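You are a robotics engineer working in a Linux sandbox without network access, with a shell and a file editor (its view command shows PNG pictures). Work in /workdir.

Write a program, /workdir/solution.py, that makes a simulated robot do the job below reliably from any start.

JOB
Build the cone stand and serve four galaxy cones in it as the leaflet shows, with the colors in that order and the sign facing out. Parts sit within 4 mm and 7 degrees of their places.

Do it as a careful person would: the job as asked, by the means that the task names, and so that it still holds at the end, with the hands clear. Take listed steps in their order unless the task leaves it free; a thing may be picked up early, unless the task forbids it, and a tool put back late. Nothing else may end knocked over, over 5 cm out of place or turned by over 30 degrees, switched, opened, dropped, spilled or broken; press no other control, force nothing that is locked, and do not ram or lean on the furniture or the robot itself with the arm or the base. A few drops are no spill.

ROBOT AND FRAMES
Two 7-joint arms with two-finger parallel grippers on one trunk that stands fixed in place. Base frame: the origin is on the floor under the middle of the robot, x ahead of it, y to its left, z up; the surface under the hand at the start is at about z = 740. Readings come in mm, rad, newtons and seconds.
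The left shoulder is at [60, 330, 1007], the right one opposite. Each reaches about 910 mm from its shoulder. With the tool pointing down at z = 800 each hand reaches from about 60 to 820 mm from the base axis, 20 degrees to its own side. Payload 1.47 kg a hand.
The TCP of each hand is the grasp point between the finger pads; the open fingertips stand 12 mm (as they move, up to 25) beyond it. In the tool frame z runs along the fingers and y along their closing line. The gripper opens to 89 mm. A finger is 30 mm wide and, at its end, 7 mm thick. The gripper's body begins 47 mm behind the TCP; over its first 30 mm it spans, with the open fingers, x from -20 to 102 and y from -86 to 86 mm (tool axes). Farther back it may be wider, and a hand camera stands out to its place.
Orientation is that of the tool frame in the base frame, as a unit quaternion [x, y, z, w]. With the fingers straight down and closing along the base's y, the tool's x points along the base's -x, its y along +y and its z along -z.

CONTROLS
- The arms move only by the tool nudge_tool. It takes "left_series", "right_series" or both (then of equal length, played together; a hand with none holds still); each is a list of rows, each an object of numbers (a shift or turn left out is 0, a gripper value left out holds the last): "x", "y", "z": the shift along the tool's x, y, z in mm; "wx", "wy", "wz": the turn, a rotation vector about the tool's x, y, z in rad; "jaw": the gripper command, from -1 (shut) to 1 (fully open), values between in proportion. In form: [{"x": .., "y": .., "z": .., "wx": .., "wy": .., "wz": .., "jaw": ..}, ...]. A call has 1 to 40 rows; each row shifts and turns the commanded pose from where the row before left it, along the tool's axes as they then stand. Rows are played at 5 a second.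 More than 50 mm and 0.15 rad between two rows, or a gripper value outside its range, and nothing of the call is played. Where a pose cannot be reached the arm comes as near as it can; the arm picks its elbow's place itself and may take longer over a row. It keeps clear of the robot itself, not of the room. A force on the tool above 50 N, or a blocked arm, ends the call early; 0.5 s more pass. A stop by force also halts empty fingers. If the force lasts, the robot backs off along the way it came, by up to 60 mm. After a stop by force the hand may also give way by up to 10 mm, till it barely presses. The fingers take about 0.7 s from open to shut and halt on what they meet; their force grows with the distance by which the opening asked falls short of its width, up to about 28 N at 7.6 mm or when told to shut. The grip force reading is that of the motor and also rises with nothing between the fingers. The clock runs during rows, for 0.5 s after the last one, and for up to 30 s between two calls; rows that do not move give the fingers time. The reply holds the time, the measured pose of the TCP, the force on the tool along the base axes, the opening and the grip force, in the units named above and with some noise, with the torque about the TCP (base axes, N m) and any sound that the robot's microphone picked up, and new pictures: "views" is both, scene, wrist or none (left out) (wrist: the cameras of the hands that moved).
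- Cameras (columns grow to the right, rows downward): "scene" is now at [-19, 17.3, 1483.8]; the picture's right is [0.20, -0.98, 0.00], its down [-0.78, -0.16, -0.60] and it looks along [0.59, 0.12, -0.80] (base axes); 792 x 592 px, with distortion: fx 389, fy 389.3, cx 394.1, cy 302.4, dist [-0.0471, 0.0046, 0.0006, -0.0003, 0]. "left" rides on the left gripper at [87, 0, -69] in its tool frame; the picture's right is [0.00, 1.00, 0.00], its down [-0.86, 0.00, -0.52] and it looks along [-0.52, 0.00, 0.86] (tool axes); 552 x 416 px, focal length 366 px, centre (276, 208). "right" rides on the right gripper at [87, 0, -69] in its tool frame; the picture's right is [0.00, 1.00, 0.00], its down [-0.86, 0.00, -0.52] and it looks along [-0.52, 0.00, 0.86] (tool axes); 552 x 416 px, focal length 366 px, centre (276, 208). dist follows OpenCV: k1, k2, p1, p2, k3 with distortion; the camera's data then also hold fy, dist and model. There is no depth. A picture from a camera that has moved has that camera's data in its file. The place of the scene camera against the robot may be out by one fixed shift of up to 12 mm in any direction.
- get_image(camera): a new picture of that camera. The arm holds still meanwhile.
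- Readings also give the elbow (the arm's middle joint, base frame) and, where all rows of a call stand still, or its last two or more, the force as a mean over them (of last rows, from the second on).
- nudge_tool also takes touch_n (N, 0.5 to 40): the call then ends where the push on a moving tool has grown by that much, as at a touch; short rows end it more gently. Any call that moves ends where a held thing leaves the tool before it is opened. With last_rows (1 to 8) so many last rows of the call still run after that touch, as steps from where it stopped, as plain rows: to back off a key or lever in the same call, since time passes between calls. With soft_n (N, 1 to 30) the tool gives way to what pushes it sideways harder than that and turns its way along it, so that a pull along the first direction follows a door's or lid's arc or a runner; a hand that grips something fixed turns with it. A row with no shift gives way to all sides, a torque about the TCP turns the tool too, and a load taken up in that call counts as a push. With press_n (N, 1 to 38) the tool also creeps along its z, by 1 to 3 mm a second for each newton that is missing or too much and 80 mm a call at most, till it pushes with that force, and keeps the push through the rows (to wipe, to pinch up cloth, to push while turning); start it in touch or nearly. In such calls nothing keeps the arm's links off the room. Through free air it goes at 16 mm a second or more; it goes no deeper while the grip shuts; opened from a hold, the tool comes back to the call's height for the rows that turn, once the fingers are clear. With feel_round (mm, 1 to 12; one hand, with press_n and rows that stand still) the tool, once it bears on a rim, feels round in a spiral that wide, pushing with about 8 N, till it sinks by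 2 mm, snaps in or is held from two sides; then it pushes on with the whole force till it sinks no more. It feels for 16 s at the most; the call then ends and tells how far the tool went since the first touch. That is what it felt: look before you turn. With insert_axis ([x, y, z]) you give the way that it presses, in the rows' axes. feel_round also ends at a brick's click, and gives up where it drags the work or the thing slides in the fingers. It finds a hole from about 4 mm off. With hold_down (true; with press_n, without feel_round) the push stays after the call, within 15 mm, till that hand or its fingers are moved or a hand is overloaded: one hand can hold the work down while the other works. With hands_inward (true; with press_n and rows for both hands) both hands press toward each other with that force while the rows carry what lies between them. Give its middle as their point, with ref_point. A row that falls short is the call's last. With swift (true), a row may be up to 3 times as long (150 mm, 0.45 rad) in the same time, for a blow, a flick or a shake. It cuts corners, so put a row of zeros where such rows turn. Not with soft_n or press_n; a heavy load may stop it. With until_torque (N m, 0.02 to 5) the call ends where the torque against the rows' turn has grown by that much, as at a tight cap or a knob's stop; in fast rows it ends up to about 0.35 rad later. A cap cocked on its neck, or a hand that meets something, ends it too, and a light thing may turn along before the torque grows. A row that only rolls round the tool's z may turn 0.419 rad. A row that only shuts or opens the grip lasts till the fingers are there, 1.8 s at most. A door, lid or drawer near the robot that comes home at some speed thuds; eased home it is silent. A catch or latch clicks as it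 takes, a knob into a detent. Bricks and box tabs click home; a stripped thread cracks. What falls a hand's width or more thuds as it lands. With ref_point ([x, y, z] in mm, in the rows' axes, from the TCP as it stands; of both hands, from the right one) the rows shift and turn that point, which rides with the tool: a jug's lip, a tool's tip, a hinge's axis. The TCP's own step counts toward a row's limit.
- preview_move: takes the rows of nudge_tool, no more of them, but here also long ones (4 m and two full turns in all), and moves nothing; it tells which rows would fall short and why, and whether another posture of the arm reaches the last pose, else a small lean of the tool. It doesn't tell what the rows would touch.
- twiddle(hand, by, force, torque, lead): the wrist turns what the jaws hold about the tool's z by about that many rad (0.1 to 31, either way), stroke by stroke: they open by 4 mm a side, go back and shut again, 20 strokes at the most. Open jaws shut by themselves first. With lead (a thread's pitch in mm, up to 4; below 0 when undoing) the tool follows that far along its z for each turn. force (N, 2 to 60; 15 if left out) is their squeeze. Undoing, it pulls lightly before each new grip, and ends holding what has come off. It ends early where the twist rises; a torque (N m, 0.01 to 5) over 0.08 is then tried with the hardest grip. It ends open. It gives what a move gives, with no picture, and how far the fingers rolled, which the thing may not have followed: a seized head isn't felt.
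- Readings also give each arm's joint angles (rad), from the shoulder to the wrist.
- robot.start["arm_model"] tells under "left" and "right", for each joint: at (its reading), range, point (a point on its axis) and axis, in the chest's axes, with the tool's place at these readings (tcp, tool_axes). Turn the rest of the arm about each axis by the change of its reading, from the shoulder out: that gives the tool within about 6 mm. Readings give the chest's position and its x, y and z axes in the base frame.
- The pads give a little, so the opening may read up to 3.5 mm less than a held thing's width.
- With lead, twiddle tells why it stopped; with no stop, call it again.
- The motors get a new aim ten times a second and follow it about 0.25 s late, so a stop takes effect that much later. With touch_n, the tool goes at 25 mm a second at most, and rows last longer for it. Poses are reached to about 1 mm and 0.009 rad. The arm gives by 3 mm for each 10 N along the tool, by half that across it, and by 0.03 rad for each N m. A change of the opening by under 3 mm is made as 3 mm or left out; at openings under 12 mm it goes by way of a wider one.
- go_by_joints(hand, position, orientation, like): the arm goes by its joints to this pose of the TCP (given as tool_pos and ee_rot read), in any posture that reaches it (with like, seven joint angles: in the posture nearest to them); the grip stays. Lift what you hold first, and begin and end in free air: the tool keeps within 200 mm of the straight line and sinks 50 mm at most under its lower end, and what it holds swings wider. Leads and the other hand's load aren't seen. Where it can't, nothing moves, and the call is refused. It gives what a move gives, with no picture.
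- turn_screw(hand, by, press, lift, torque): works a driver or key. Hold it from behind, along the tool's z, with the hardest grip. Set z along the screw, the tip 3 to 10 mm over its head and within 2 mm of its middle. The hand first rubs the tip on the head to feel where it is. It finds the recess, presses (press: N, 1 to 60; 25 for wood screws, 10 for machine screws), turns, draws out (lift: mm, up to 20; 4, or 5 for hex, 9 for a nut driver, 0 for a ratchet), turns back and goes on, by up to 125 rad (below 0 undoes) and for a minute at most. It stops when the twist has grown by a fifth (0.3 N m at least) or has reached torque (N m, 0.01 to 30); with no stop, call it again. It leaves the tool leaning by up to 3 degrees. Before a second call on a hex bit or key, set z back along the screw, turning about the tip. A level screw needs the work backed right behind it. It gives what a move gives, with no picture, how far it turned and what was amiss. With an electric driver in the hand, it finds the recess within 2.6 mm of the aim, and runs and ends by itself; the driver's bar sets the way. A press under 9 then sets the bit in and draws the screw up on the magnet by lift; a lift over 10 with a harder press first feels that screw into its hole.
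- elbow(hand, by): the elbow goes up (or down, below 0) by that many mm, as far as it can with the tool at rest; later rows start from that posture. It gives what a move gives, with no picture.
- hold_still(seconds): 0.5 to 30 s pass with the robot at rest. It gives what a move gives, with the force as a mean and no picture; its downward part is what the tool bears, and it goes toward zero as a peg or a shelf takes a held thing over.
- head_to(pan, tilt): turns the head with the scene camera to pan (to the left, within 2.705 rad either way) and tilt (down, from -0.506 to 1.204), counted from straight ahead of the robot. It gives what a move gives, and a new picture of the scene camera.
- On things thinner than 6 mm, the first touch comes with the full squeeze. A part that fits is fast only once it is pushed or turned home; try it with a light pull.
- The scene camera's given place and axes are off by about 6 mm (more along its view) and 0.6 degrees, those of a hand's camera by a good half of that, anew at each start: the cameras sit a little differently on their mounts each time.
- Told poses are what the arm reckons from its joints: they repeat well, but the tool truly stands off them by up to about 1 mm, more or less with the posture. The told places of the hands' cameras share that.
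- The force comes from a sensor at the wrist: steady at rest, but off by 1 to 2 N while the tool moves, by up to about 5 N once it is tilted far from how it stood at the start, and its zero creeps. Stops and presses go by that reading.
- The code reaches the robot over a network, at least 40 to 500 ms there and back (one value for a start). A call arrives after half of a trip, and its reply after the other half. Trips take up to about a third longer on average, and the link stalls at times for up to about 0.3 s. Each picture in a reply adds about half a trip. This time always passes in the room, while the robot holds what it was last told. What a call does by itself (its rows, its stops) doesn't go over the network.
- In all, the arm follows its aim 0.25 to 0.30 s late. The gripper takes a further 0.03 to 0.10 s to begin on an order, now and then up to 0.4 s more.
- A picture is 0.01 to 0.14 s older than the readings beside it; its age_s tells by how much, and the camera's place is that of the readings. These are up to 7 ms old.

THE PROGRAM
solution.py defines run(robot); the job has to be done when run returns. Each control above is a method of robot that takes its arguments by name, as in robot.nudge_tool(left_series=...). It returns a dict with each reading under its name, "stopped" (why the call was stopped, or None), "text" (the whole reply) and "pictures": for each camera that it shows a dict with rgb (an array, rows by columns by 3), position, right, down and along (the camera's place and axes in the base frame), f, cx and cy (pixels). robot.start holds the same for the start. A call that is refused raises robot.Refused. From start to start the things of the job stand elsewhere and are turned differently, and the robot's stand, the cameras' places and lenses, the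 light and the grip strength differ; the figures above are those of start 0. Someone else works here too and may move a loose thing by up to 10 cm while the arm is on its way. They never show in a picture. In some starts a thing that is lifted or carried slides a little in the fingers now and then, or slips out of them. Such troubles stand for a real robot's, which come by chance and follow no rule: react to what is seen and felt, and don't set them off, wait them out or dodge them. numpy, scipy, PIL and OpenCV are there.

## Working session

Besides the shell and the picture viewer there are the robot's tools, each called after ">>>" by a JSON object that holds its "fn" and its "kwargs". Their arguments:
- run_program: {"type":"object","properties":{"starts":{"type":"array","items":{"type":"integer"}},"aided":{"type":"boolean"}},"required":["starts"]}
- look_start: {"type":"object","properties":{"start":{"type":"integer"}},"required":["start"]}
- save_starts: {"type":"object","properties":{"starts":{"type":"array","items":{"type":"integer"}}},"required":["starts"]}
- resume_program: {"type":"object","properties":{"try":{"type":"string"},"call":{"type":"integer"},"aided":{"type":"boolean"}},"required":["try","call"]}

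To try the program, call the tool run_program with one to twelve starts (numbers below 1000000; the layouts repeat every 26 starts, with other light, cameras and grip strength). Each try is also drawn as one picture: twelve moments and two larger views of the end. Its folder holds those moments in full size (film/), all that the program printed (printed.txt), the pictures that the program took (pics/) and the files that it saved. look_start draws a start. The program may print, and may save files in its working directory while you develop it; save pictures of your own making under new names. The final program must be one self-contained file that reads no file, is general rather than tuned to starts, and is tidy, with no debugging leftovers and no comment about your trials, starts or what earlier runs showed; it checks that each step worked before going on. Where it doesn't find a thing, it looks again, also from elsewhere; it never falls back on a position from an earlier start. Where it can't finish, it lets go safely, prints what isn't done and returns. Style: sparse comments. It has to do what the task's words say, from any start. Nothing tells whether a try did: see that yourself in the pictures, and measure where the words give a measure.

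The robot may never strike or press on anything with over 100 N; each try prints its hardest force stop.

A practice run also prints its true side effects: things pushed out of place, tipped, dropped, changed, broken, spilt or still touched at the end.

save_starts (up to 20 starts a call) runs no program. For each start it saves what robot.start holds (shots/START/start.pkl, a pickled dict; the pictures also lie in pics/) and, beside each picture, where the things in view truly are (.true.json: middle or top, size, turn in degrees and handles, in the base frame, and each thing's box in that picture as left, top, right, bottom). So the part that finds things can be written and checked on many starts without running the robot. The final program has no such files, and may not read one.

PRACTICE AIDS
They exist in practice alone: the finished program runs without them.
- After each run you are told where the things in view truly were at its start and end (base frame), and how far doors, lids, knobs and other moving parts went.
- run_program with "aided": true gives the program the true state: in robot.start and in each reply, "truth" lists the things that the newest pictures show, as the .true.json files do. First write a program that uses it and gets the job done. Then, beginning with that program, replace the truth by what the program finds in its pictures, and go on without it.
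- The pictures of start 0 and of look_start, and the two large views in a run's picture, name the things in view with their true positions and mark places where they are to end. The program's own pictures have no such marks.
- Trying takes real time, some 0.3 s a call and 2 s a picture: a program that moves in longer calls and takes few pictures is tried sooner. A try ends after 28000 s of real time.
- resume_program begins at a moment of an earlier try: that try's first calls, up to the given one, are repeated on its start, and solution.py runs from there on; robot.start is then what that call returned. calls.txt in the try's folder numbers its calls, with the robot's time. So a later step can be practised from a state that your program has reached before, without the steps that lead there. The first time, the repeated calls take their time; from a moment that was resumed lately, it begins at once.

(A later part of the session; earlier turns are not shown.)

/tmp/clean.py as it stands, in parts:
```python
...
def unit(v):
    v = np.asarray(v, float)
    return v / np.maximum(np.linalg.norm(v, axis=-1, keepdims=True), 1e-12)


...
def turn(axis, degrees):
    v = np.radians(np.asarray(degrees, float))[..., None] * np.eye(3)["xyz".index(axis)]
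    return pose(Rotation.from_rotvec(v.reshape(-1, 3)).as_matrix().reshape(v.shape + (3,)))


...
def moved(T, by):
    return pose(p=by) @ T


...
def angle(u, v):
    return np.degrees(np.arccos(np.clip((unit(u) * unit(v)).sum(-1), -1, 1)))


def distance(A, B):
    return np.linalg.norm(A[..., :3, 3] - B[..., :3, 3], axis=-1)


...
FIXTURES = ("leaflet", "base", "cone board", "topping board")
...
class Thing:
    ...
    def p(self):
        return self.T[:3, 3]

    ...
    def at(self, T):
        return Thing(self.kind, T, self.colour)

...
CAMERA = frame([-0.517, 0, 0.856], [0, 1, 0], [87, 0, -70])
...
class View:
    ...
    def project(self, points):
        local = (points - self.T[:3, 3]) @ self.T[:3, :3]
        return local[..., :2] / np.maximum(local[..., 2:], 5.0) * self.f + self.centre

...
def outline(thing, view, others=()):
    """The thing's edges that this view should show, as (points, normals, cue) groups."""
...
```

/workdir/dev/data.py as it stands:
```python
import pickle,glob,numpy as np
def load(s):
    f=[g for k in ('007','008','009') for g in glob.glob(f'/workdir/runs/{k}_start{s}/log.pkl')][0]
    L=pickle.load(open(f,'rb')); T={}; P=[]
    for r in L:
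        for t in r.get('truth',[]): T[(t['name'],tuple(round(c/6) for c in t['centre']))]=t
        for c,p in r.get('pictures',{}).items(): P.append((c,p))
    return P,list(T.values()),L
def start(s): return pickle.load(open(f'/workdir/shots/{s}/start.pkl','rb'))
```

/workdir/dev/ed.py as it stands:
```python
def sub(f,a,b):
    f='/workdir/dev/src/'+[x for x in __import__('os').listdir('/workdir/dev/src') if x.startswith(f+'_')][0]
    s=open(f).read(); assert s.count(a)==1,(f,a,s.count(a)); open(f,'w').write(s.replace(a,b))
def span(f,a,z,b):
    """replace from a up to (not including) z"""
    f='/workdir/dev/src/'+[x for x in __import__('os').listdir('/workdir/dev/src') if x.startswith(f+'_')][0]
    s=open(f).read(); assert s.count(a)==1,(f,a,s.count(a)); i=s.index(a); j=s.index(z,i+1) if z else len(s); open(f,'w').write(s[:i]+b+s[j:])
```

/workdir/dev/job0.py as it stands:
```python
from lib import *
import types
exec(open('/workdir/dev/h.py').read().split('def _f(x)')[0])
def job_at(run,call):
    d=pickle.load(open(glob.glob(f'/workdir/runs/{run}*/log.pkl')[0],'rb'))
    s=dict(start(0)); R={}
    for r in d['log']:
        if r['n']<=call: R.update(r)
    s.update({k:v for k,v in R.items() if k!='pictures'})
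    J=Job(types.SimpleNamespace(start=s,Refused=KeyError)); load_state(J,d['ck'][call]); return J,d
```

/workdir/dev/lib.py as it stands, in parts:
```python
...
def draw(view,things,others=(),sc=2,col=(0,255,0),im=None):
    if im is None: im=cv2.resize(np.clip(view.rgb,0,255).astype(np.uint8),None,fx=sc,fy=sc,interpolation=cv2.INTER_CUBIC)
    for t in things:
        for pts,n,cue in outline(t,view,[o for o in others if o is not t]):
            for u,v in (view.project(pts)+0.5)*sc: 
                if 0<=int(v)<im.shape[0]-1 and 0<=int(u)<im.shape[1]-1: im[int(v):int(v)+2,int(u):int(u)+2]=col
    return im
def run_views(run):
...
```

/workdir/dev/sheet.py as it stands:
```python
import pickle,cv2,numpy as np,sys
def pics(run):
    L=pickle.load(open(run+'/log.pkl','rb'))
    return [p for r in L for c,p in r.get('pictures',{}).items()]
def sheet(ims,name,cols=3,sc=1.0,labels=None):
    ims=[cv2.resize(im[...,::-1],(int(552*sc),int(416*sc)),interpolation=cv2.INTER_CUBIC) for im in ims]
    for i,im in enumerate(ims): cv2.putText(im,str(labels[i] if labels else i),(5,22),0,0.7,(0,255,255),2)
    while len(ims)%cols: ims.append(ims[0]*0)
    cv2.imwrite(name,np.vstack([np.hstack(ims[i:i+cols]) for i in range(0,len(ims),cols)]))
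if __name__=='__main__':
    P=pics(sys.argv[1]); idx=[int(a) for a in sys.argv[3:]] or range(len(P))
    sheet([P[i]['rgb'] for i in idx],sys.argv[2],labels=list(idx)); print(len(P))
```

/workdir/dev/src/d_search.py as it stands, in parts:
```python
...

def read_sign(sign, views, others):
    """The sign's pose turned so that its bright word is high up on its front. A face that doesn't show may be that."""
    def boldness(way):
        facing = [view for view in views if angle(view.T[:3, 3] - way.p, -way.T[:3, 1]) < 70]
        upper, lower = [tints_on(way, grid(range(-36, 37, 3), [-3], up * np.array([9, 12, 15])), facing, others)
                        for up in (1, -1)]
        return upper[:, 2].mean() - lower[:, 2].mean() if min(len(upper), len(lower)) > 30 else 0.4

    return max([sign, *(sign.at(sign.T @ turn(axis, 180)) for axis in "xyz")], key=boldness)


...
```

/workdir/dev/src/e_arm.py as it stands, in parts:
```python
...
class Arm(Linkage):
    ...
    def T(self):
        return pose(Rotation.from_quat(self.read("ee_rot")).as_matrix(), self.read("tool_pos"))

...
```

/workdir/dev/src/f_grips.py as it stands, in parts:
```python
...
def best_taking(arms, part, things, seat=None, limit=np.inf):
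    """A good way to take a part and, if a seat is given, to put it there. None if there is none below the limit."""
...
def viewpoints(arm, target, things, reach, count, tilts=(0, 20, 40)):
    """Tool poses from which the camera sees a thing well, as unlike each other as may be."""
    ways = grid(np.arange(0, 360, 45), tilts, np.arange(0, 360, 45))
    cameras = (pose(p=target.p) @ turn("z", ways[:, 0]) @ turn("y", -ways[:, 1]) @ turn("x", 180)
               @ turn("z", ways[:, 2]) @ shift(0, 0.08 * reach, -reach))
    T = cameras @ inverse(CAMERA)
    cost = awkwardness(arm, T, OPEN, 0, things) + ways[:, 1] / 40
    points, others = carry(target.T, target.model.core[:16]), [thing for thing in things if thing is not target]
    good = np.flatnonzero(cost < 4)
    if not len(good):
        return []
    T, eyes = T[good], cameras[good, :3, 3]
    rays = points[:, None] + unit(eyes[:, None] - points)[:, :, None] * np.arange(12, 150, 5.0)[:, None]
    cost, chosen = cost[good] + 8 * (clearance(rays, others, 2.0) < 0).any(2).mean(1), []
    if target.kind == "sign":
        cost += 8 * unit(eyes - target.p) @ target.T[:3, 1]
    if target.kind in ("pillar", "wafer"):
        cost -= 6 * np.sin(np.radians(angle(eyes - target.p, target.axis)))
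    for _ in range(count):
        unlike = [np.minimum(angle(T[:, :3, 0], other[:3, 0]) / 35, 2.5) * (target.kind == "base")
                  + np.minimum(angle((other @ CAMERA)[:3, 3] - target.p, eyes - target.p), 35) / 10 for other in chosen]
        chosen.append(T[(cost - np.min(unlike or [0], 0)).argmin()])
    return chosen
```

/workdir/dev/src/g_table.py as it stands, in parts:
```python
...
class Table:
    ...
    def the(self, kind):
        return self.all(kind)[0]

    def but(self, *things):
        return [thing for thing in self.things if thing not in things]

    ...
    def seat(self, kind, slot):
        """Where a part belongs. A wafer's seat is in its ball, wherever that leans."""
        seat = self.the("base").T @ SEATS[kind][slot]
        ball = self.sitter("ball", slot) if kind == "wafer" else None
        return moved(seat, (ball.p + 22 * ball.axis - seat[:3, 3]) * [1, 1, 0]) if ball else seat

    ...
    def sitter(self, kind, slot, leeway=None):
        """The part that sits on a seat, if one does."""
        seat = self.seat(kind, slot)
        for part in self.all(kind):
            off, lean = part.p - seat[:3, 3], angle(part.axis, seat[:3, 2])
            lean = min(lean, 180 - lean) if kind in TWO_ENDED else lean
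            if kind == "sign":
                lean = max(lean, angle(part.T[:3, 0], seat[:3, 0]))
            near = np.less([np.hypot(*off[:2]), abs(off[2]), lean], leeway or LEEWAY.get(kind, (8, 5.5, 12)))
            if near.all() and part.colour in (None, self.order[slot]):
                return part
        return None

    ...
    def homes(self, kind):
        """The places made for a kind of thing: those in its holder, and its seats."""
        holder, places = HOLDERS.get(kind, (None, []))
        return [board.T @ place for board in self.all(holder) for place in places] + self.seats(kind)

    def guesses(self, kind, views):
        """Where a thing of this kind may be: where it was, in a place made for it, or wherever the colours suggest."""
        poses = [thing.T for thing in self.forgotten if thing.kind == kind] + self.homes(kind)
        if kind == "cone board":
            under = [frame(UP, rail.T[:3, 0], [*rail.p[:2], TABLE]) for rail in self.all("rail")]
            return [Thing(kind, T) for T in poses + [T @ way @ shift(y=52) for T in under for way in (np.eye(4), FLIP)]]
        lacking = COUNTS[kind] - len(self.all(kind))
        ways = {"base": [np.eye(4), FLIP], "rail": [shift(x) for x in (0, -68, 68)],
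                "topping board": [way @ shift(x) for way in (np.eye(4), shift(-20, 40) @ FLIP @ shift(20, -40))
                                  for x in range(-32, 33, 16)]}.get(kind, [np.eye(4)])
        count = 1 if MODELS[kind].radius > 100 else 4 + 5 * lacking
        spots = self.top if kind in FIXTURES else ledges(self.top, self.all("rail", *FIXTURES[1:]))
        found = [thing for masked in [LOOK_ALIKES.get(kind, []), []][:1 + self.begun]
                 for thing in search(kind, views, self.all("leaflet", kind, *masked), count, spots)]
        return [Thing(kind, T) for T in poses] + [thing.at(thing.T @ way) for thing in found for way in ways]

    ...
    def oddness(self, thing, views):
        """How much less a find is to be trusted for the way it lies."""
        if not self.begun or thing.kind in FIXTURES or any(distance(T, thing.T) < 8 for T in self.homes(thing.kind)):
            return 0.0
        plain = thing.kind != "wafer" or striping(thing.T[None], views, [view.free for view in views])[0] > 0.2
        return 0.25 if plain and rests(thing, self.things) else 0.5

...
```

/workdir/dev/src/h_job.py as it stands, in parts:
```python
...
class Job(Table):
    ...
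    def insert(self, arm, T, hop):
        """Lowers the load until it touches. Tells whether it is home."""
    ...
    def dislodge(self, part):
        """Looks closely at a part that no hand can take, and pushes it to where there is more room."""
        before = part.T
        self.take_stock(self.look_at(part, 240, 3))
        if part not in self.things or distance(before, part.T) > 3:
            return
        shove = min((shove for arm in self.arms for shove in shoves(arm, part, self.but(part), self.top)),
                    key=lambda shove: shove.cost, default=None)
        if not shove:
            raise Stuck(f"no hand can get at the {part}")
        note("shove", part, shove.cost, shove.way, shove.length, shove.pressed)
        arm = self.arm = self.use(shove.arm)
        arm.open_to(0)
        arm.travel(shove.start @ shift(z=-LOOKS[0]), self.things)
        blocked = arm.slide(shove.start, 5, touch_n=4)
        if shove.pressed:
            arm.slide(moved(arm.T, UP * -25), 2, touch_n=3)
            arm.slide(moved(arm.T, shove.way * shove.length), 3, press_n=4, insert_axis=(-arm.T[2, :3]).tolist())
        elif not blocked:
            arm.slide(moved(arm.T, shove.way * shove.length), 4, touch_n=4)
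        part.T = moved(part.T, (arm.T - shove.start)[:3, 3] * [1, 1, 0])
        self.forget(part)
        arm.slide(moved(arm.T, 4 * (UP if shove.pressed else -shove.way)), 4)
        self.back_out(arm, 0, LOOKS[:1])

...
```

```bash
cd /workdir/dev; export OMP_NUM_THREADS=1 OPENBLAS_NUM_THREADS=1; cat lib.py; cat > /tmp/s1.py <<'EOF'
import sys; sys.path.insert(0,'/workdir/dev')
from job0 import *
d,get,n=run_views('048_start285')
print(sorted(d['ck']))
J,d=job_at('048_start285',sorted(d['ck'])[0])
s=J.the('sign'); print(s.T.round(2))
ims=[];lab=[]
for i in range(8,25):
    v=get(i)
    uv=v.project(s.p[None])[0]
    if 0<uv[0]<552 and 0<uv[1]<416:
        ang=angle(v.T[:3,3]-s.p,[-1,0,0]); 
        im=draw(v,[s],[]); 
        x,y=int(uv[0]),int(uv[1]); pad=np.pad(v.rgb.astype(np.uint8),((100,100),(100,100),(0,0))); pad2=np.pad(im,((100,100),(100,100),(0,0)))
        ims.append(cv2.resize(pad[y:y+200,x:x+200],None,fx=2,fy=2)); lab.append(f'{i} {ang:.0f} {distance(v.T,s.T):.0f}')
sheet(ims,'/tmp/a.png',4,0.8,lab)
EOF
python3 /tmp/s1.py
```

```text
import glob,sys,pickle,time
sys.path.insert(0,'/workdir/dev')
for _f in sorted(glob.glob('/workdir/dev/src/*.py')): exec(compile(open(_f).read(),_f,'exec'))
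from data import load,start
from sheet import sheet
def draw(view,things,others=(),sc=2,col=(0,255,0),im=None):
    if im is None: im=cv2.resize(np.clip(view.rgb,0,255).astype(np.uint8),None,fx=sc,fy=sc,interpolation=cv2.INTER_CUBIC)
    for t in things:
        for pts,n,cue in outline(t,view,[o for o in others if o is not t]):
            for u,v in (view.project(pts)+0.5)*sc: 
                if 0<=int(v)<im.shape[0]-1 and 0<=int(u)<im.shape[1]-1: im[int(v):int(v)+2,int(u):int(u)+2]=col
    return im
def run_views(run):
    d=pickle.load(open(glob.glob(f'/workdir/runs/{run}*/log.pkl')[0],'rb')); V=[]; R={}
    for r in d['log']:
        R.update(r)
        for c,p in r.get('pictures',{}).items():
            V.append((c,p,R.get(c+'_finger_gap'),r.get('truth')))
    def get(i):
        c,p,g,t=V[i]; v=View({**p,'rgb':cv2.imdecode(p['rgb'],1)},d['mounts'].get(c,np.eye(4)),c,g); v.truth=t; v.side=c; return v
    return d,get,len(V)
def note(*w): pass
[73, 98, 108, 128, 152, 172, 205, 223, 233, 253, 263, 282, 293]
[[-0.0000e+00 -1.0000e+00 -1.0000e-02  8.4753e+02]
 [-1.0000e+00  0.0000e+00 -1.0000e-02 -6.3540e+01]
 [ 1.0000e-02  1.0000e-02 -1.0000e+00  7.6995e+02]
 [ 0.0000e+00  0.0000e+00  0.0000e+00  1.0000e+00]]
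```

View /tmp/a.png

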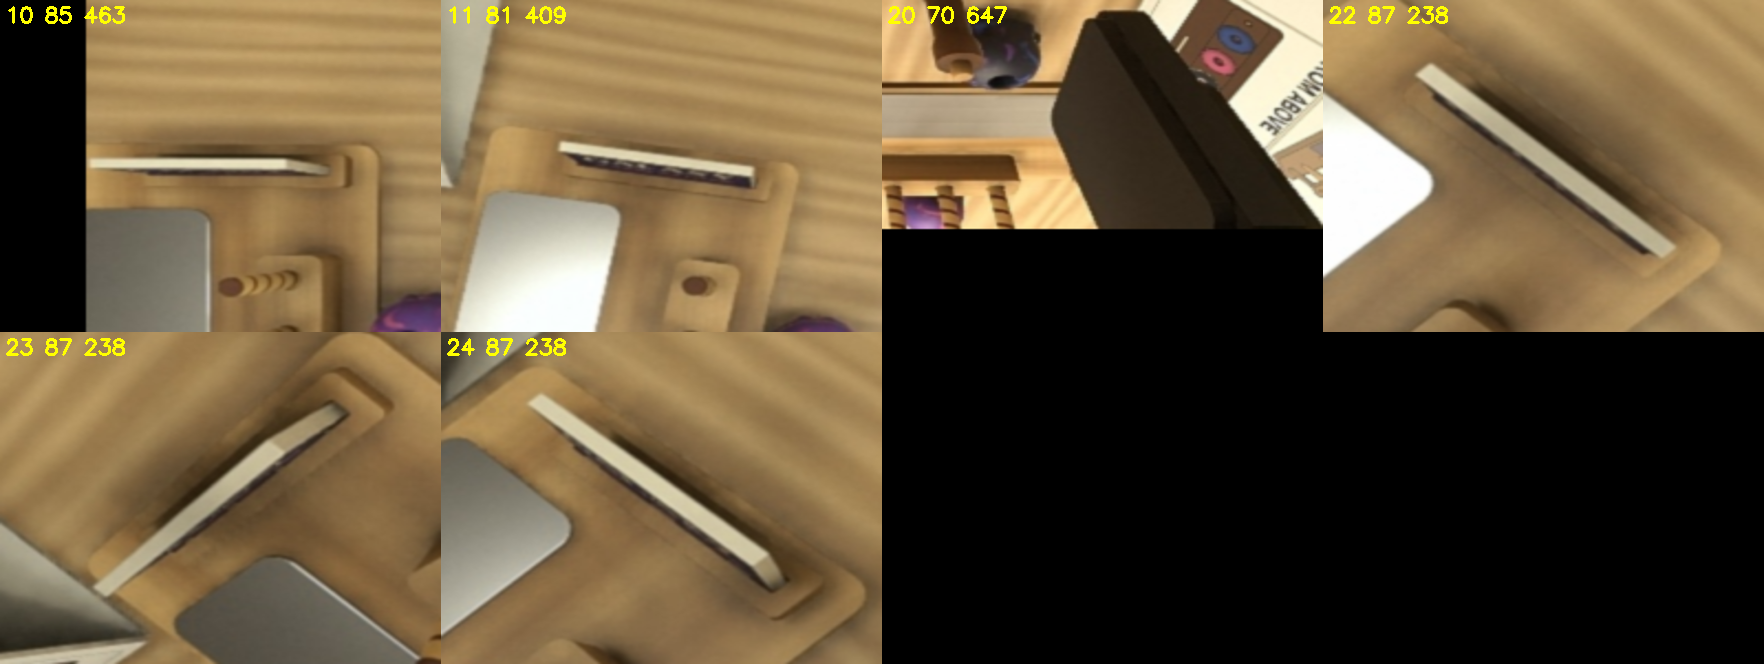

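```bash
cd /workdir/dev; export OMP_NUM_THREADS=1 OPENBLAS_NUM_THREADS=1; grep -n "def alike" -A12 src/b_models.py; sed -n 1,80p src/d_search.py; cat h.py | head -120
```

```text
105:    def alike(self, T):
106-        """Of the poses in which the thing looks as it does at T, the one that is turned most like its own."""
107-        if self.kind in TWO_ENDED and T[:3, 2] @ self.axis < 0:
108-            T = T @ turn("x", 180)
109-        if self.kind == "rail" and T[:3, 0] @ self.T[:3, 0] < 0:
110-            T = T @ FLIP
111-        return T if self.kind in FLAT else frame(T[:3, 2], self.T[:3, 0], T[:3, 3])
112-
113-    def gap(self, points):
114-        local = (points - self.p) @ self.T[:3, :3]
115-        return np.min([s.gap(local) for s in self.model.solids], 0)
116-
117-


# ---------------------------------------------------------------- searching pictures

def resting(kind):
    """The ways in which a thing can rest, as poses over the origin."""
    def spun(T, step, span=360):
        return turn("z", np.arange(0, span, step)) @ T

    level = shift(z=TABLE)
    return level @ np.concatenate({
        "base": lambda: [spun(shift(z=9), 5, 180)],
        "rail": lambda: [spun(shift(z=z), 4, 180) for z in (6, 22)],
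        "topping board": lambda: [spun(shift(20, -40), 5, 180)],
        "leaflet": lambda: [turn("z", np.arange(-30, 31, 3)) @ shift(-6)],
        "cone": lambda: [spun(shift(z=14) @ turn("y", 78.3), 15), shift(z=[57.5]) @ turn("x", 180)],
        "pillar": lambda: [shift(z=[42]), spun(shift(z=12) @ turn("y", 90), 15, 180)],
        "ball": lambda: [shift(z=[23])],
        "wafer": lambda: [shift(z=[37.5]), *(spun(shift(z=z) @ turn("y", 90), 10, 180) for z in (6, 14))],
        "sign": lambda: [spun(shift(z=4) @ turn("x", -90), 10, 180), spun(shift(z=26), 10, 180)],
    }[kind]())


def surround(model, T, view):
    """Pixel places just outside the outline at each pose, with their weights."""
    if model.beside is not None:
        return view.project_poses(T, model.beside), 1 / len(model.beside)
    hull, ways = view.project_poses(T, model.hull), np.exp(2j * np.pi * np.arange(12) / 12).astype(np.complex64)
    outermost = np.stack([(hull * way.conj()).real.argmax(1) for way in ways], 1)
    corners = np.take_along_axis(hull, outermost, 1) + ways * (5 * view.f[0] / distance(T, view.T) + 1)[:, None]
    sides = np.roll(corners, -1, 1) - corners
    lengths = np.tile(np.abs(sides), 3)
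    return np.concatenate([corners + sides * t for t in (0.15, 0.5, 0.85)], 1), lengths / lengths.sum(1)[:, None]


def likeness(model, T, views, masks):
    """For each pose, how far the views show the thing's material inside its outline and none just outside."""
    sums = np.zeros((2, len(T), 2))
    for view, mask in zip(views, masks):
        votes = np.dstack([mask * np.clip(2 * view.cue(model.cue), -1, 1), mask])
        shown = np.flatnonzero(np.abs(view.project(T[:, :3, 3]) - view.centre).max(1) < 300 + model.radius)
        for part in np.split(shown, range(2000, len(shown), 2000)) if len(shown) else ():
            inside = view.project_poses(T[part], model.core), 1 / len(model.core)
            for i, (at, weight) in enumerate([inside, surround(model, T[part], view)]):
                seen = cv2.remap(votes, at.real.astype(np.float32), at.imag.astype(np.float32), cv2.INTER_NEAREST)
                sums[i, part] += np.stack([(seen[..., k] * weight).sum(1) for k in (0, 1)], 1)
    return [0.6, -0.4] @ (sums[..., 0] / (sums[..., 1] + 0.2))


def striping(T, views, masks):
    """For each pose of a wafer, how plainly its winding stripe shows, from 0 to 1."""
    along = np.arange(-33, 33.1, 1.5)
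    wave, plain, shown = np.exp(2j * np.pi * along / 12.4), 0, 0
    for view, mask in zip(views, masks):
        at = view.project_poses(T, np.outer(along, UP))
        light, free = [cv2.remap(np.ascontiguousarray(image), at.real.astype(np.float32), at.imag.astype(np.float32),
                                 cv2.INTER_LINEAR) for image in (view.tints[..., 2], mask)]
        swing = np.abs((light - light.mean(1)[:, None]) @ wave) * np.sqrt(2) / len(along)
        seen = (free.min(1) > 0.5) & (np.abs(at[:, -1] - at[:, 0]) > 30)
        plain, shown = plain + seen * swing ** 2 / (light.var(1) + 0.004), shown + seen
    return plain / (shown + 0.1)


def table_top(views):
    """Places on the table, 5 mm apart: those within the bounds of what has its colour."""
    xs, ys = np.arange(150, 1050, 5), np.arange(-560, 800, 5)
    spots, votes = grid(xs, ys, [0]), 0
    for view in views:
        uv = view.project(spots + TABLE * UP)
        alike = (np.abs(view.pick(view.tints, uv)) < [0.07, 0.12, 0.6]).all(1)
        votes = votes + view.pick(view.free, uv) * (2 * alike - 1)
    top = cv2.morphologyEx(np.uint8(votes > 0).reshape(len(xs), -1), cv2.MORPH_OPEN, np.ones((7, 7)))
    areas = cv2.findContours(top, cv2.RETR_EXTERNAL, cv2.CHAIN_APPROX_SIMPLE)[0]
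    j, i, width, depth = cv2.boundingRect(np.vstack([area for area in areas if cv2.contourArea(area) > 150]))
    return grid(xs[i + 4:i + depth - 4], ys[j + 4:j + width - 4], [0])


def ledges(spots, things):
    """Those of some places on the table that are bare, and the places over them on top of some level things."""
    tops = [spots]
import pickle,traceback,io,time as _time
class Rec:
    def __init__(s,r): s.r=r; s.start=r.start; s.Refused=r.Refused; s.log=[]; s.n=0; s.t=0
    def __getattr__(s,n):
        def f(**k):
            try: x=getattr(s.r,n)(**k)
            finally: s.n+=1
            y={a:b for a,b in x.items() if a!='text'}; y['call']=(n,k); y['n']=s.n
            if x.get('pictures'):
                y['pictures']={c:{**p,'rgb':cv2.imencode('.jpg',p['rgb'],[1,96])[1]} for c,p in x['pictures'].items()}
                s.npic+=1
            s.log.append(y); s.t=x.get('clock',s.t); s.t0=s.t0 or s.t
            if s.t-s.t0>LIMIT: raise RuntimeError('time limit')
            return x
        return f
    npic=0; t0=0
LIMIT=2600
_R=None;_J=None;_OUT=open('notes.txt','w');_EV=[];_CK={};_STATE=None
def dump_state(J):
    keep={k:v for k,v in J.__dict__.items() if k not in('robot','arms') and not callable(v)}; pool=[]
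    def enc(x):
        if isinstance(x,Thing):
            if x not in pool: pool.append(x)
            return ('THING',pool.index(x))
        if isinstance(x,Arm): return ('ARM',J.arms.index(x))
        if isinstance(x,dict): return {k:enc(v) for k,v in x.items()}
        if isinstance(x,list): return [enc(v) for v in x]
        return x
    rest=enc(keep); arms=[enc({k:getattr(a,k) for k in('mount','asked','load','source')}) for a in J.arms]
    return pickle.dumps({'things':[{k:v for k,v in t.__dict__.items() if k!='model'} for t in pool],'rest':rest,'arms':arms})
def load_state(J,b):
    d=pickle.loads(b); th=[]
    for x in d['things']:
        t=Thing(x['kind'],x['T']); t.__dict__.update(x); th.append(t)
    def dec(x):
        if isinstance(x,tuple) and len(x)==2 and isinstance(x[0],str) and x[0]=='THING': return th[x[1]]
        if isinstance(x,tuple) and len(x)==2 and isinstance(x[0],str) and x[0]=='ARM': return J.arms[x[1]]
        if isinstance(x,dict): return {k:dec(v) for k,v in x.items()}
        if isinstance(x,list): return [dec(v) for v in x]
        return x
    J.__dict__.update(dec(d['rest']))
    for a,m in zip(J.arms,d['arms']): a.__dict__.update(dec(m))
def _f(x):
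    if isinstance(x,Thing): return f'{x}@{x.p.round(0).astype(int).tolist()}'+(f'^{x.T[:3,2].round(2).tolist()}' if x.T[2,2]<.999 else '')
    if isinstance(x,(float,np.floating)): return f'{x:.2f}'
    if isinstance(x,(np.ndarray,tuple)): return str(np.round(x,1).tolist())
    return str(x)
def _true(t):
    nm={'cone':'waffle','ball':f'{t.colour} ice','base':'stand base'}.get(t.kind,t.kind)
    for r in _R.log[::-1]:
        if r.get('truth'):
            c=[x for x in r['truth'] if nm in x['name']]
            if not c: return ''
            x=min(c,key=lambda x:np.linalg.norm(t.p-x['centre']))
            if np.linalg.norm(t.p-x['centre'])>25: return ' err?'
            return f" err{(t.p-x['centre']).round(1).tolist()} tilt{angle(t.axis,UP):.1f}/{x['tilt']}"
    return ''
def note(*w):
    s=f'[{_R.n} p{_R.npic-1} {_R.t:.0f}s] '
    if w[0] in('renew','weigh','check','stand','tumble'):
        d=w[2].p-w[1].p; s+=f'{w[0]} {w[1]} {w[2].p.round(1).tolist()} d{d.round(1).tolist()} {angle(w[1].axis,w[2].axis):.1f}deg '+' '.join(map(_f,w[3:]))+_true(w[2])
        if w[0]=='check' and (w[3] is None or (w[3]>0.62 and np.linalg.norm(d)<1.5)): return
        _EV.append((w[0],_R.npic-1,w[1].kind,w[1].T.copy(),w[2].T.copy(),[(t.kind,t.T.copy(),t.colour) for t in _J.things if t is not w[1]]))
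    elif w[0]=='still':
        s+=f'still {w[1]} {w[1].p.round(1).tolist()} d[0,0,0] 0.0deg 1.0'+_true(w[1]); _EV.append(('weigh',_R.npic-1,w[1].kind,w[1].T.copy(),w[1].T.copy(),[]))
    elif w[0]=='step':
        _CK[_R.n]=dump_state(_J); s+='step '+' '.join(map(_f,w[1:]))
    else: s+=' '.join(map(_f,w))
    _OUT.write(s+'\n'); _OUT.flush()
_run=run
def run(robot):
    global _R,_J
    _R=Rec(robot); t0=_time.process_time()
    init=Job.__init__
    def new_init(s,r):
        global _J
        _J=s; init(s,r)
        if _STATE: _R.n=_STATE[0]; load_state(s,_STATE[1]); s.survey=lambda:None; s.begun=True
    Job.__init__=new_init
    gu=Job.give_up
    def give_up(s,r):
        if not isinstance(r,(Stuck,Trouble)): raise r
        gu(s,r)
    Job.give_up=give_up
    try: _run(_R)
    except Exception: print(traceback.format_exc()[-600:]); _OUT.write(traceback.format_exc())
    finally:
        pickle.dump({'log':_R.log,'mounts':{a.side:a.mount for a in _J.arms},'ev':_EV,'ck':_CK,'world':[(t.kind,t.T,t.colour) for t in _J.things]},open('log.pkl','wb'))
        _OUT.write(f'cpu {_time.process_time()-t0:.0f}\n'); _OUT.flush()
```

```bash
cd /workdir/dev; export OMP_NUM_THREADS=1 OPENBLAS_NUM_THREADS=1; cat > /tmp/e1.py <<'EOF'
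import sys
sys.path.insert(0,'/workdir/dev')
from ed import *
sub('d', '''def read_sign(sign, views, others):
''', '''def flips(sign):
    """The four poses in which the sign has the same outline."""
    return [sign, *(sign.at(sign.T @ turn(axis, 180)) for axis in "xyz")]


def read_sign(sign, views, others):
''')
sub('d', '''    return max([sign, *(sign.at(sign.T @ turn(axis, 180)) for axis in "xyz")], key=boldness)''', '''    return max(flips(sign), key=boldness)''')
sub('g', '''        return [Thing(kind, T) for T in poses] + [thing.at(thing.T @ way) for thing in found for way in ways]''',
'''        if kind == "sign":
            found = [max(flips(thing), key=lambda sign: np.sum((sign.T * poses[0])[:3, :3])) for thing in found]
        return [Thing(kind, T) for T in poses] + [thing.at(thing.T @ way) for thing in found for way in ways]''')
sub('f', '''        cost += 8 * unit(eyes - target.p) @ target.T[:3, 1]
''', '''        behind = unit(eyes - target.p) @ target.T[:3, 1]
        cost -= np.maximum(-8 * behind, 3.5 * behind)
''')
sub('h', '''        if not shove:
            raise Stuck''', '''        if not shove or self.at_home(part):
            raise Stuck''')
sub('g', '''    def guesses(self, kind, views):''', '''    def at_home(self, thing):
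        return any(distance(T, thing.T) < 8 for T in self.homes(thing.kind))

    def guesses(self, kind, views):''')
sub('g', '''thing.kind in FIXTURES or any(distance(T, thing.T) < 8 for T in self.homes(thing.kind)):''', '''thing.kind in FIXTURES or self.at_home(thing):''')
EOF
python3 /tmp/e1.py; cat > /tmp/s2.py <<'EOF'
import sys; sys.path.insert(0,'/workdir/dev')
from job0 import *
J,d=job_at('048_start285',73)
s=J.the('sign'); s.T=max(flips(s),key=lambda x:np.sum((x.T*J.homes('sign')[0])[:3,:3])).T; print(s.T.round(2))
for dx in (0,10,20,30,40):
    p=s.at(moved(s.T,np.array([dx,0,0])))
    things=[t.at(moved(t.T,np.array([dx,0,0]))) if t.kind in('topping board','wafer') else t for t in J.but(s)]
    t=best_taking(J.arms,p,things,J.seat('sign',0)); t2=best_taking(J.arms,p,things)
    print(dx,t and (round(t.cost,1),t.arm.side), t2 and round(t2.cost,1))
print([a.shoulder for a in J.arms])
for T in viewpoints(J.arms[1],s,J.things,220,2): print(angle((T@CAMERA)[:3,3]-s.p,-s.T[:3,1]))
s2=flips(s)[1]
for T in viewpoints(J.arms[1],s2,J.things,220,2): print(angle((T@CAMERA)[:3,3]-s.p,-s.T[:3,1]))
EOF
python3 /tmp/s2.py; grep -h "plan sign" ../runs/04[1-8]*/notes.txt | cut -c1-120 | sort -k6 | head -60
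```

```text
[[-0.0000e+00  1.0000e+00  1.0000e-02  8.4753e+02]
 [-1.0000e+00 -0.0000e+00  1.0000e-02 -6.3540e+01]
 [ 1.0000e-02 -1.0000e-02  1.0000e+00  7.6995e+02]
 [ 0.0000e+00  0.0000e+00  0.0000e+00  1.0000e+00]]
0 None 21.2
10 None None
20 None None
30 None None
40 None None
[array([  60.1,  330.2, 1007. ]), array([  60.1, -329.8, 1007. ])]
58.132588333639504
52.9804912127395
58.132588333639504
62.17815322950244
[73 p21 124s] plan sign@[798, -114, 771] 0 True 8.80 right 6.00
[73 p21 123s] plan sign@[797, -114, 771] 0 True 9.23 right 6.00
[73 p21 116s] plan sign@[797, -114, 771] 0 True 9.97 right 6.00
[77 p21 141s] plan sign@[796, -115, 772] 0 True 9.46 right 6.00
[74 p21 134s] plan sign@[836, -116, 772] 0 True 14.62 right 6.00
[74 p21 137s] plan sign@[797, -164, 771] 0 True 8.31 right 6.00
[73 p21 114s] plan sign@[797, -165, 772] 0 True 8.51 right 6.00
[74 p21 121s] plan sign@[797, -166, 771] 0 True 6.99 right 6.00
[74 p21 151s] plan sign@[798, -166, 772] 0 True 7.06 right 6.00
[73 p21 120s] plan sign@[821, -184, 771] 0 True 11.00 right 6.00
[683 p134 1069s] plan sign@[529, -197, 754]^[0.99, 0.16, 0.04] 0 False 5.20 right 52.00
[74 p21 126s] plan sign@[772, -208, 772] 0 True 4.36 right 6.00
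[77 p21 156s] plan sign@[771, -209, 771] 0 True 4.31 right 6.00
[726 p144 1185s] plan sign@[527, -211, 753]^[0.99, 0.11, -0.01] 0 False 7.59 left 52.00
[705 p139 1141s] plan sign@[527, -211, 753]^[0.99, 0.11, -0.0] 0 False 4.83 right 52.00
[73 p21 130s] plan sign@[798, -214, 771] 0 True 5.69 right 6.00
[74 p21 122s] plan sign@[798, -214, 772] 0 True 5.27 right 6.00
[74 p21 129s] plan sign@[799, -214, 772] 0 True 5.81 right 6.00
[76 p21 135s] plan sign@[797, -214, 772] 0 True 6.09 right 6.00
[78 p21 121s] plan sign@[797, -214, 772] 0 True 6.31 right 6.00
[76 p21 128s] plan sign@[798, -214, 772] 0 True 7.33 right 6.00
[91 p24 188s] plan sign@[798, -214, 773] 0 True 7.41 right 6.00
[76 p21 122s] plan sign@[847, -215, 771] 0 True 13.52 right 6.00
[74 p21 138s] plan sign@[797, -215, 771] 0 True 6.04 right 6.00
[73 p21 124s] plan sign@[798, -215, 772] 0 True 6.55 right 6.00
[91 p24 180s] plan sign@[797, -215, 772] 0 True 6.85 right 6.00
[73 p21 118s] plan sign@[798, -215, 773] 0 True 7.20 right 6.00
[74 p21 126s] plan sign@[797, -216, 772] 0 True 6.34 right 6.00
[111 p28 234s] plan sign@[792, -216, 772]^[-0.19, 0.0, 0.98] 0 True 3.44 right 6.00
[73 p21 143s] plan sign@[797, -217, 771] 0 True 6.00 right 6.00
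[74 p21 144s] plan sign@[780, -228, 772] 0 True 4.45 right 6.00
[73 p21 123s] plan sign@[810, -228, 772] 0 True 8.06 right 6.00
[73 p21 129s] plan sign@[766, -229, 771] 0 True 5.36 right 6.00
[73 p21 140s] plan sign@[867, -239, 771] 0 True 15.43 right 6.00
[342 p52 877s] plan sign@[741, -340, 745]^[0.98, -0.19, 0.01] 0 False 11.26 right 52.00
[374 p58 937s] plan sign@[751, -340, 746]^[1.0, 0.07, 0.04] 0 False 10.60 right 52.00
[310 p46 798s] plan sign@[741, -341, 747]^[0.98, -0.19, 0.01] 0 False 7.33 right 52.00
[74 p21 138s] plan sign@[846, -66, 772] 0 False 18.85 right 6.00
[106 p27 232s] plan sign@[847, -66, 774] 0 False 16.98 right 6.00
[148 p36 303s] plan sign@[391, -90, 767] 0 True 0.28 left 6.00
[126 p30 246s] plan sign@[503, 289, 770] 0 True 1.45 left 6.00
```

```bash
cd /workdir/dev; sed -n 1,104p src/b_models.py; sed -n 117,181p src/b_models.py; grep -v "check\|seek\|tumble" ../runs/043_start233/notes.txt | head -40 | cut -c1-170; grep -v "check\|seek\|tumble" ../runs/035_start51/notes.txt | head -14 | cut -c1-170
```

```text
# ---------------------------------------------------------------- what the things look like

class Model:
    """solids: convex pieces, of which the first few are shown as an outline; rims: (loop, normal, cue) of inner
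    edges; probes: for a flat thing, points on it and points beside it."""

    def __init__(self, cue, solids, rims=(), shown=None, probes=None, edge=None):
        self.cue, self.edge, self.solids, self.rims, self.shown = cue, edge or cue, solids, rims, solids[:shown]
        self.skin = np.vstack([s.skin(5.0) for s in solids])
        self.radius = np.linalg.norm(self.skin, axis=1).max()
        self.shell = scattered(self.skin, 160)
        self.bounds = grid(*zip(self.skin.min(0), self.skin.max(0)))
        if probes is None:
            self.hull = scattered(np.vstack([s.corners for s in self.shown]), 32)
            probes = scattered(np.vstack([s.skin(3.0) for s in self.shown]), 40) * [0.6, 0.6, 0.8], None
        self.core, self.beside = probes


def loop(x, y, z):
    return np.array([[x[0], y[0], z], [x[1], y[0], z], [x[1], y[1], z], [x[0], y[1], z]], float)


def plate(x, y, z, holes=()):
    """Probes of a plate with wide holes at these x."""
    def patch(margin):
        return grid(spaced(x[0] - margin, x[1] + margin, 24), spaced(y[0] - margin, y[1] + margin, 24), [z])

    inside, outside = patch(-4), patch(9)
    outside = outside[Box(x, y, (z - 1, z + 1)).gap(outside) > 0]
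    for hole in holes:
        inside = inside[np.hypot(inside[:, 0] - hole, inside[:, 1]) > 22.5]
        outside = np.vstack([outside, ring(9, z, 4, hole)])
    return inside, outside


PILLAR_X, CONE_X, ROW_Y, SLOT_Y = (-148, 148), (-102, -34, 34, 102), 14, -42
RACK_X, WAFER_X, BLOCK_X = (-111, -37, 37, 111), (-35, 1, 37, 73), (-135.5, -83.5)
COLOURS = {"blue": (-0.41, -0.86), "pink": (0.44, -0.58), "black": (-0.15, -0.46), "purple": (0.22, -0.90)}
FIXTURES = ("leaflet", "base", "cone board", "topping board")
FLAT = (*FIXTURES, "rail", "sign")
TWO_ENDED = ("pillar", "wafer", "rail")
SOLID = ("ball", "cone", "pillar")
LEAFLET_DOTS = (96.3, 120.5, 144.7, 168.8)
FLIP = turn("z", 180)
LEAN = np.radians(28.0)
PAGE = frame([-np.cos(LEAN), 0, np.sin(LEAN)], [0, -1, 0], [0, 0, 2])

MODELS = {
    "base": Model("wood", [Box((-170, 170), (-58, 58), (-9, 9), 10)],
                  [(ring(5.5, 9, 24, x, ROW_Y), UP, "dark") for x in PILLAR_X + CONE_X]
                  + [(loop((-45.75, 45.75), (SLOT_Y - 3.5, SLOT_Y + 3.5), 9), UP, "dark")],
                  probes=plate((-170, 170), (-58, 58), 9)),
    "rail": Model("wood", [Box((-165, 165), (-27, 27), (-4, 4), 10)],
                  [(ring(5.6, 4, 24, x), UP, "any") for x in PILLAR_X]
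                  + [(ring(20.5, 4, 48, x), UP, "any") for x in CONE_X],
                  probes=plate((-165, 165), (-27, 27), 4, CONE_X)),
    "sign": Model("sign", [Box((-45, 45), (-3, 3), (-26, 26))], [(loop((-45, 45), (-3, 3), 26), UP, "any")], edge="any"),
    "pillar": Model("wood", [Lathe((-33, 11), (-21, 11), (-16, 9)), Lathe((-16, 9), (16, 9)),
                             Lathe((16, 9), (21, 11), (33, 11)),
                             Lathe((-42, 3.8), (-40, 5), (-33, 5)), Lathe((33, 5), (40, 5), (42, 3.8))],
                    [(ring(5, 40 * end, 24), UP * end, "light") for end in (1, -1)], shown=3),
    "cone": Model("cone", [Lathe((-57.5, 1.8), (-56, 3.4), (50, 24.2), (57.5, 25.1))],
                  [(ring(25.1, 57.5, 48), UP, "any"), (ring(22.6, 57.5, 48), UP, "dark")]),
    "ball": Model("ball", [Lathe((-22.5, 16), (-13.5, 26), (-11, 26.7), (-2, 25.5), (4, 24.5), (11, 21.9), (17, 17.7),
                                 (21, 12.7), (23.3, 7.7))], [(ring(7.4, 23.3, 32), UP, "dark")]),
    "wafer": Model("any", [Lathe((-37.5, 5.5), (37.5, 5.5))], [(ring(5.5, 37.5, 24), UP, "cap")]),
    "cone board": Model("any", [Box((-155, 155), (22, 78), (62, 68), 8), Box((-165, 165), (-90, 91), (0, 6), 8),
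                                Box((-155, 155), (22, 78), (6, 12)),
                                *[Box((x - 4, x + 4), (24, 76), (6, 62)) for x in (-150, 150)],
                                *[Box((x - 5, x + 5), (-86, -17), (6, 20)) for x in (-68, 68)],
                                *[Box((x - 5, x + 5), y, (20, 26)) for x in (-68, 68) for y in ((-86, -80), (-23, -17))]],
                        [(ring(16, 68, 40, x, 50), UP, "any") for x in RACK_X], shown=1),
    "topping board": Model("metal", [Box((-160, 119.5), (4, 76), (6, 9), 10), Box((-166, 166), (-82, 83), (0, 6), 8),
                                     Box((-156, -63), (-64, -32), (6, 18)), Box((-51, 89), (-64, -32), (6, 30)),
                                     Box((134, 158), (-68, 38), (6, 18))],
                           [(ring(5.6, 18, 24, x, -48), UP, "dark") for x in BLOCK_X], shown=1,
                           probes=plate((-160, 119.5), (4, 76), 9)),
    "leaflet": Model("paper", [Box((0, 202), (-212, 212), (0, 3))]
                     + [Box((h * np.tan(LEAN), 202), (-212, 212), (h, h + 19)) for h in range(0, 250, 19)],
                     [(carry(PAGE, loop((-212, 212), (0, 297), 0)), PAGE[:3, 2], "paper")], shown=0,
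                     probes=(carry(PAGE, grid(spaced(-207, 207, 23), [5, 12, 85], [0])),
                             np.vstack([grid([-12, -5], spaced(-200, 200, 40), [0]),
                                        carry(PAGE, grid([-226, -218, 218, 226], [5, 20, 35, 50], [0]))]))),
}


class Thing:
    def __init__(self, kind, T, colour=None):
        self.kind, self.T, self.colour, self.model = kind, T, colour, MODELS[kind]

    def __str__(self):
        return f"{self.colour} {self.kind}" if self.colour else self.kind

    @property
    def p(self):
        return self.T[:3, 3]

    @property
    def axis(self):
        return self.T[:3, 2]

    def at(self, T):
        return Thing(self.kind, T, self.colour)


def clearance(points, things, limit=20.0):
    """Distance of each point from the table and the things, up to a limit."""
    flat = points.reshape(-1, 3)
    gaps = np.minimum(flat[:, 2] - TABLE, limit)
    low, high = flat.min(0), flat.max(0)
    for thing in things:
        extent = carry(thing.T, thing.model.bounds)
        a, b = extent.min(0) - limit, extent.max(0) + limit
        if (a < high).all() and (b > low).all():
            near = np.flatnonzero(flat[:, 2] < b[2])
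            near = near[((flat[near] > a) & (flat[near] < b)).all(1)]
            if len(near):
                gaps[near] = np.minimum(gaps[near], thing.gap(flat[near]))
    return gaps.reshape(points.shape[:-1])


# ---------------------------------------------------------------- the gripper

OPEN = 88.9
CAMERA = frame([-0.517, 0, 0.856], [0, 1, 0], [87, 0, -70])
HAND_BODY = [Box((-22, 22), (-54, 54), (-75, -47)), Box((-30, 30), (-54, 54), (-110, -75)),
             Box((-38, 38), (-54, 54), (-175, -110)), Box((-57, -30), (-22, 22), (-130, -76)),
             Box((72, 112), (-15, 15), (-112, -62)), Box((38, 75), (-7, 7), (-135, -95))]


def fingertip(gap):
    """How far the fingertips stand beyond the TCP at this opening."""
    return np.sqrt(55.0 ** 2 - (gap / 2 - 9) ** 2) - 30.0


def finger_boxes(gap):
    tip, g = fingertip(gap), gap / 2
    boxes = [((-15.5, 15.5), (g, g + 7), (tip - 18, tip)), ((-15.5, 15.5), (g, g + 10), (tip - 37, tip - 18)),
             ((-15.5, 15.5), (g, g + 18), (tip - 46, tip - 37)), ((-12, 12), (g + 2, g + 26), (tip - 54, tip - 46)),
             ((-12, 12), (g + 2, g + 35), (tip - 64, tip - 54)), ((-7, 7), (g + 10, g + 43), (-90, tip - 64))]
    return [Box(x, sorted(side * np.array(y)), z) for x, y, z in boxes for side in (1, -1)]


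def outer_skin(boxes, step):
    points = np.vstack([box.skin(step) for box in boxes])
    points = points[np.min([box.gap(points) for box in boxes], 0) > -1e-6]
    return points[np.unique((points / (0.45 * step)).round(), axis=0, return_index=True)[1]]


BODY_SKIN = outer_skin(HAND_BODY, 19.0)
FINGER_SKIN = np.vstack([outer_skin(finger_boxes(0)[0:4:2], 9.5), outer_skin(finger_boxes(0)[4::2], 16.0)])
FINGER_SKIN[:, 2] -= fingertip(0)
SKIN_MARGIN = np.r_[np.tile(np.where(FINGER_SKIN[:, 2] < -38, 2.0, 0.0), 2), np.full(len(BODY_SKIN), 5.0)]


def hand_skin(gap):
    """Points on the gripper in the tool frame, for one opening or many."""
    gap = np.asarray(gap, float)[..., None]
    finger = FINGER_SKIN + np.stack([0 * gap, gap / 2, fingertip(gap)], -1)
    body = np.broadcast_to(BODY_SKIN, gap.shape[:-1] + BODY_SKIN.shape)
    return np.concatenate([finger, finger * [1, -1, 1], body], -2)


HAND_CORNERS = np.unique([(hand_skin(gap) @ ring(1, rise, 16).T).argmax(0) for gap in (10, 55, OPEN)
                          for rise in (0, 0.3, 0.7, 1.5, 5)])


def hand_room(T, gap, things, limit=15.0):
    return (clearance(carry(T, hand_skin(gap)), things, limit + 5) - SKIN_MARGIN).min(-1)
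[74 p21 138s] leaflet ['blue', 'pink', 'black', 'purple'] 0.49
[74 p21 138s] step 
[74 p21 138s] plan sign@[846, -66, 772] 0 False 18.85 right 6.00
[87 p23 196s] renew sign [847.5, -65.8, 773.6] d[1.0, -0.2, 1.4] 1.5deg 0.94 err[0.5, -0.8, 1.6] tilt0.8/0
[92 p24 202s] renew sign [847.1, -65.8, 773.8] d[-0.4, 0.1, 0.2] 0.4deg 0.88 err[0.1, -0.8, 1.8] tilt0.5/0
[95 p24 213s] trouble the right hand was stopped: stopped in row 7 (right hand): the force on the tool changed by as much as was asked; the commanded pose now lies on the
[95 p24 213s] step 
[106 p27 232s] step 
[106 p27 232s] plan sign@[847, -66, 774] 0 False 16.98 right 6.00
[118 p29 251s] renew sign [847.2, -64.1, 776.6] d[-0.3, 1.9, 2.4] 2.2deg 0.89 err[0.2, -0.1, 4.6] tilt3.8/0
[122 p30 255s] renew sign [847.0, -64.2, 777.1] d[-0.1, -0.0, 0.5] 0.6deg 0.88 err[0.0, -0.2, 5.1] tilt4.4/0
[126 p30 262s] gripped sign@[847, -64, 777]^[-0.08, -0.01, 1.0] 27.50 0 6.50 6.00
[132 p32 269s] still sign [827.5, -63.4, 829.5] d[0,0,0] 0.0deg 1.0 err[0.5, -0.4, 3.5] tilt23.0/22
[132 p32 269s] rest 1.24
[135 p33 284s] weigh sign [390.2, -89.4, 789.5] d[-0.2, 0.2, 0.4] 0.4deg 0.95 err[0.2, -1.4, 4.5] tilt0.6/1
[148 p36 303s] renew sign [390.6, -89.6, 766.6] d[0.8, 0.2, -3.9] 0.4deg 1.00 err[0.6, -0.6, 0.6] tilt0.2/0
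[148 p36 303s] step 
[148 p36 303s] plan sign@[391, -90, 767] 0 True 0.28 left 6.00
[161 p38 332s] renew sign [390.3, -89.6, 765.7] d[-0.3, -0.1, -0.8] 0.2deg 1.00 err[0.3, -0.6, -0.3] tilt0.4/0
[166 p39 337s] renew sign [390.3, -89.6, 765.7] d[0.0, -0.0, 0.0] 0.1deg 1.00 err[0.3, -0.6, -0.3] tilt0.4/0
[170 p39 344s] gripped sign@[390, -90, 766] 27.10 0 6.00 6.00
[176 p41 351s] still sign [390.1, -89.3, 832.2] d[0,0,0] 0.0deg 1.0 err[0.1, -1.3, -0.8] tilt0.4/0
[179 p42 358s] weigh sign [626.1, 324.7, 806.8] d[-0.2, -0.0, 0.1] 0.6deg 0.94 err[1.1, -1.3, -0.2] tilt0.9/0
[179 p42 358s] stand base [621.2, 284.3, 749.5] d[0.3, 0.0, -0.0] 0.0deg 0.72 218 err[0.2, -0.7, 0.5] tilt0.1/0
[184 p42 366s] insert sign [0.0, 0.0] -0.19 True [-0.7, 0.1, 0.3]
[195 p45 380s] renew sign [626.3, 326.3, 774.1] d[-0.3, -0.1, -0.1] 0.3deg 0.87 err[0.3, -0.7, 0.1] tilt0.2/0
[195 p45 380s] step 
[195 p45 380s] plan pillar@[456, 131, 783] 0 True 0.87 left 21.95
[202 p46 395s] renew pillar [456.7, 130.8, 782.4] d[0.6, 0.1, -0.1] 0.6deg 0.91 err[0.7, -1.2, 0.4] tilt0.3/0
[207 p47 401s] renew pillar [456.7, 130.8, 782.0] d[-0.0, -0.0, -0.4] 0.3deg 0.94 err[0.7, -1.2, 0.0] tilt0.1/0
[211 p47 407s] gripped pillar@[457, 131, 782] 27.90 0 21.60 21.95
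[217 p49 414s] still pillar [457.4, 130.2, 847.1] d[0,0,0] 0.0deg 1.0 err[0.4, -0.8, 0.1] tilt0.4/1
[220 p50 420s] still pillar [766.1, 254.2, 823.5] d[0,0,0] 0.0deg 1.0 err[1.1, -0.8, -0.5] tilt0.2/1
[220 p50 420s] stand base [620.9, 284.4, 749.5] d[-0.3, 0.1, -0.0] 0.0deg 0.99 198 err[-0.1, -0.6, 0.5] tilt0.1/0
[225 p50 428s] insert pillar [0.0, 0.0] -0.41 True [0.0, 0.4, 0.1]
[232 p52 436s] renew pillar [766.2, 253.1, 791.2] d[-1.0, -0.6, 0.1] 0.3deg 0.75 err[0.2, -0.9, 0.2] tilt0.1/0
[232 p52 436s] step 
[232 p52 436s] plan pillar@[705, 169, 783] 1 True 0.46 left 21.95
[239 p53 444s] renew pillar [705.2, 169.5, 782.4] d[0.2, 0.1, -0.6] 0.3deg 0.96 err[0.2, -0.5, 0.4] tilt0.1/0
[244 p54 450s] renew pillar [705.0, 169.7, 781.8] d[-0.1, 0.2, -0.5] 0.2deg 0.87 err[0.0, -0.3, -0.2] tilt0.2/0
```

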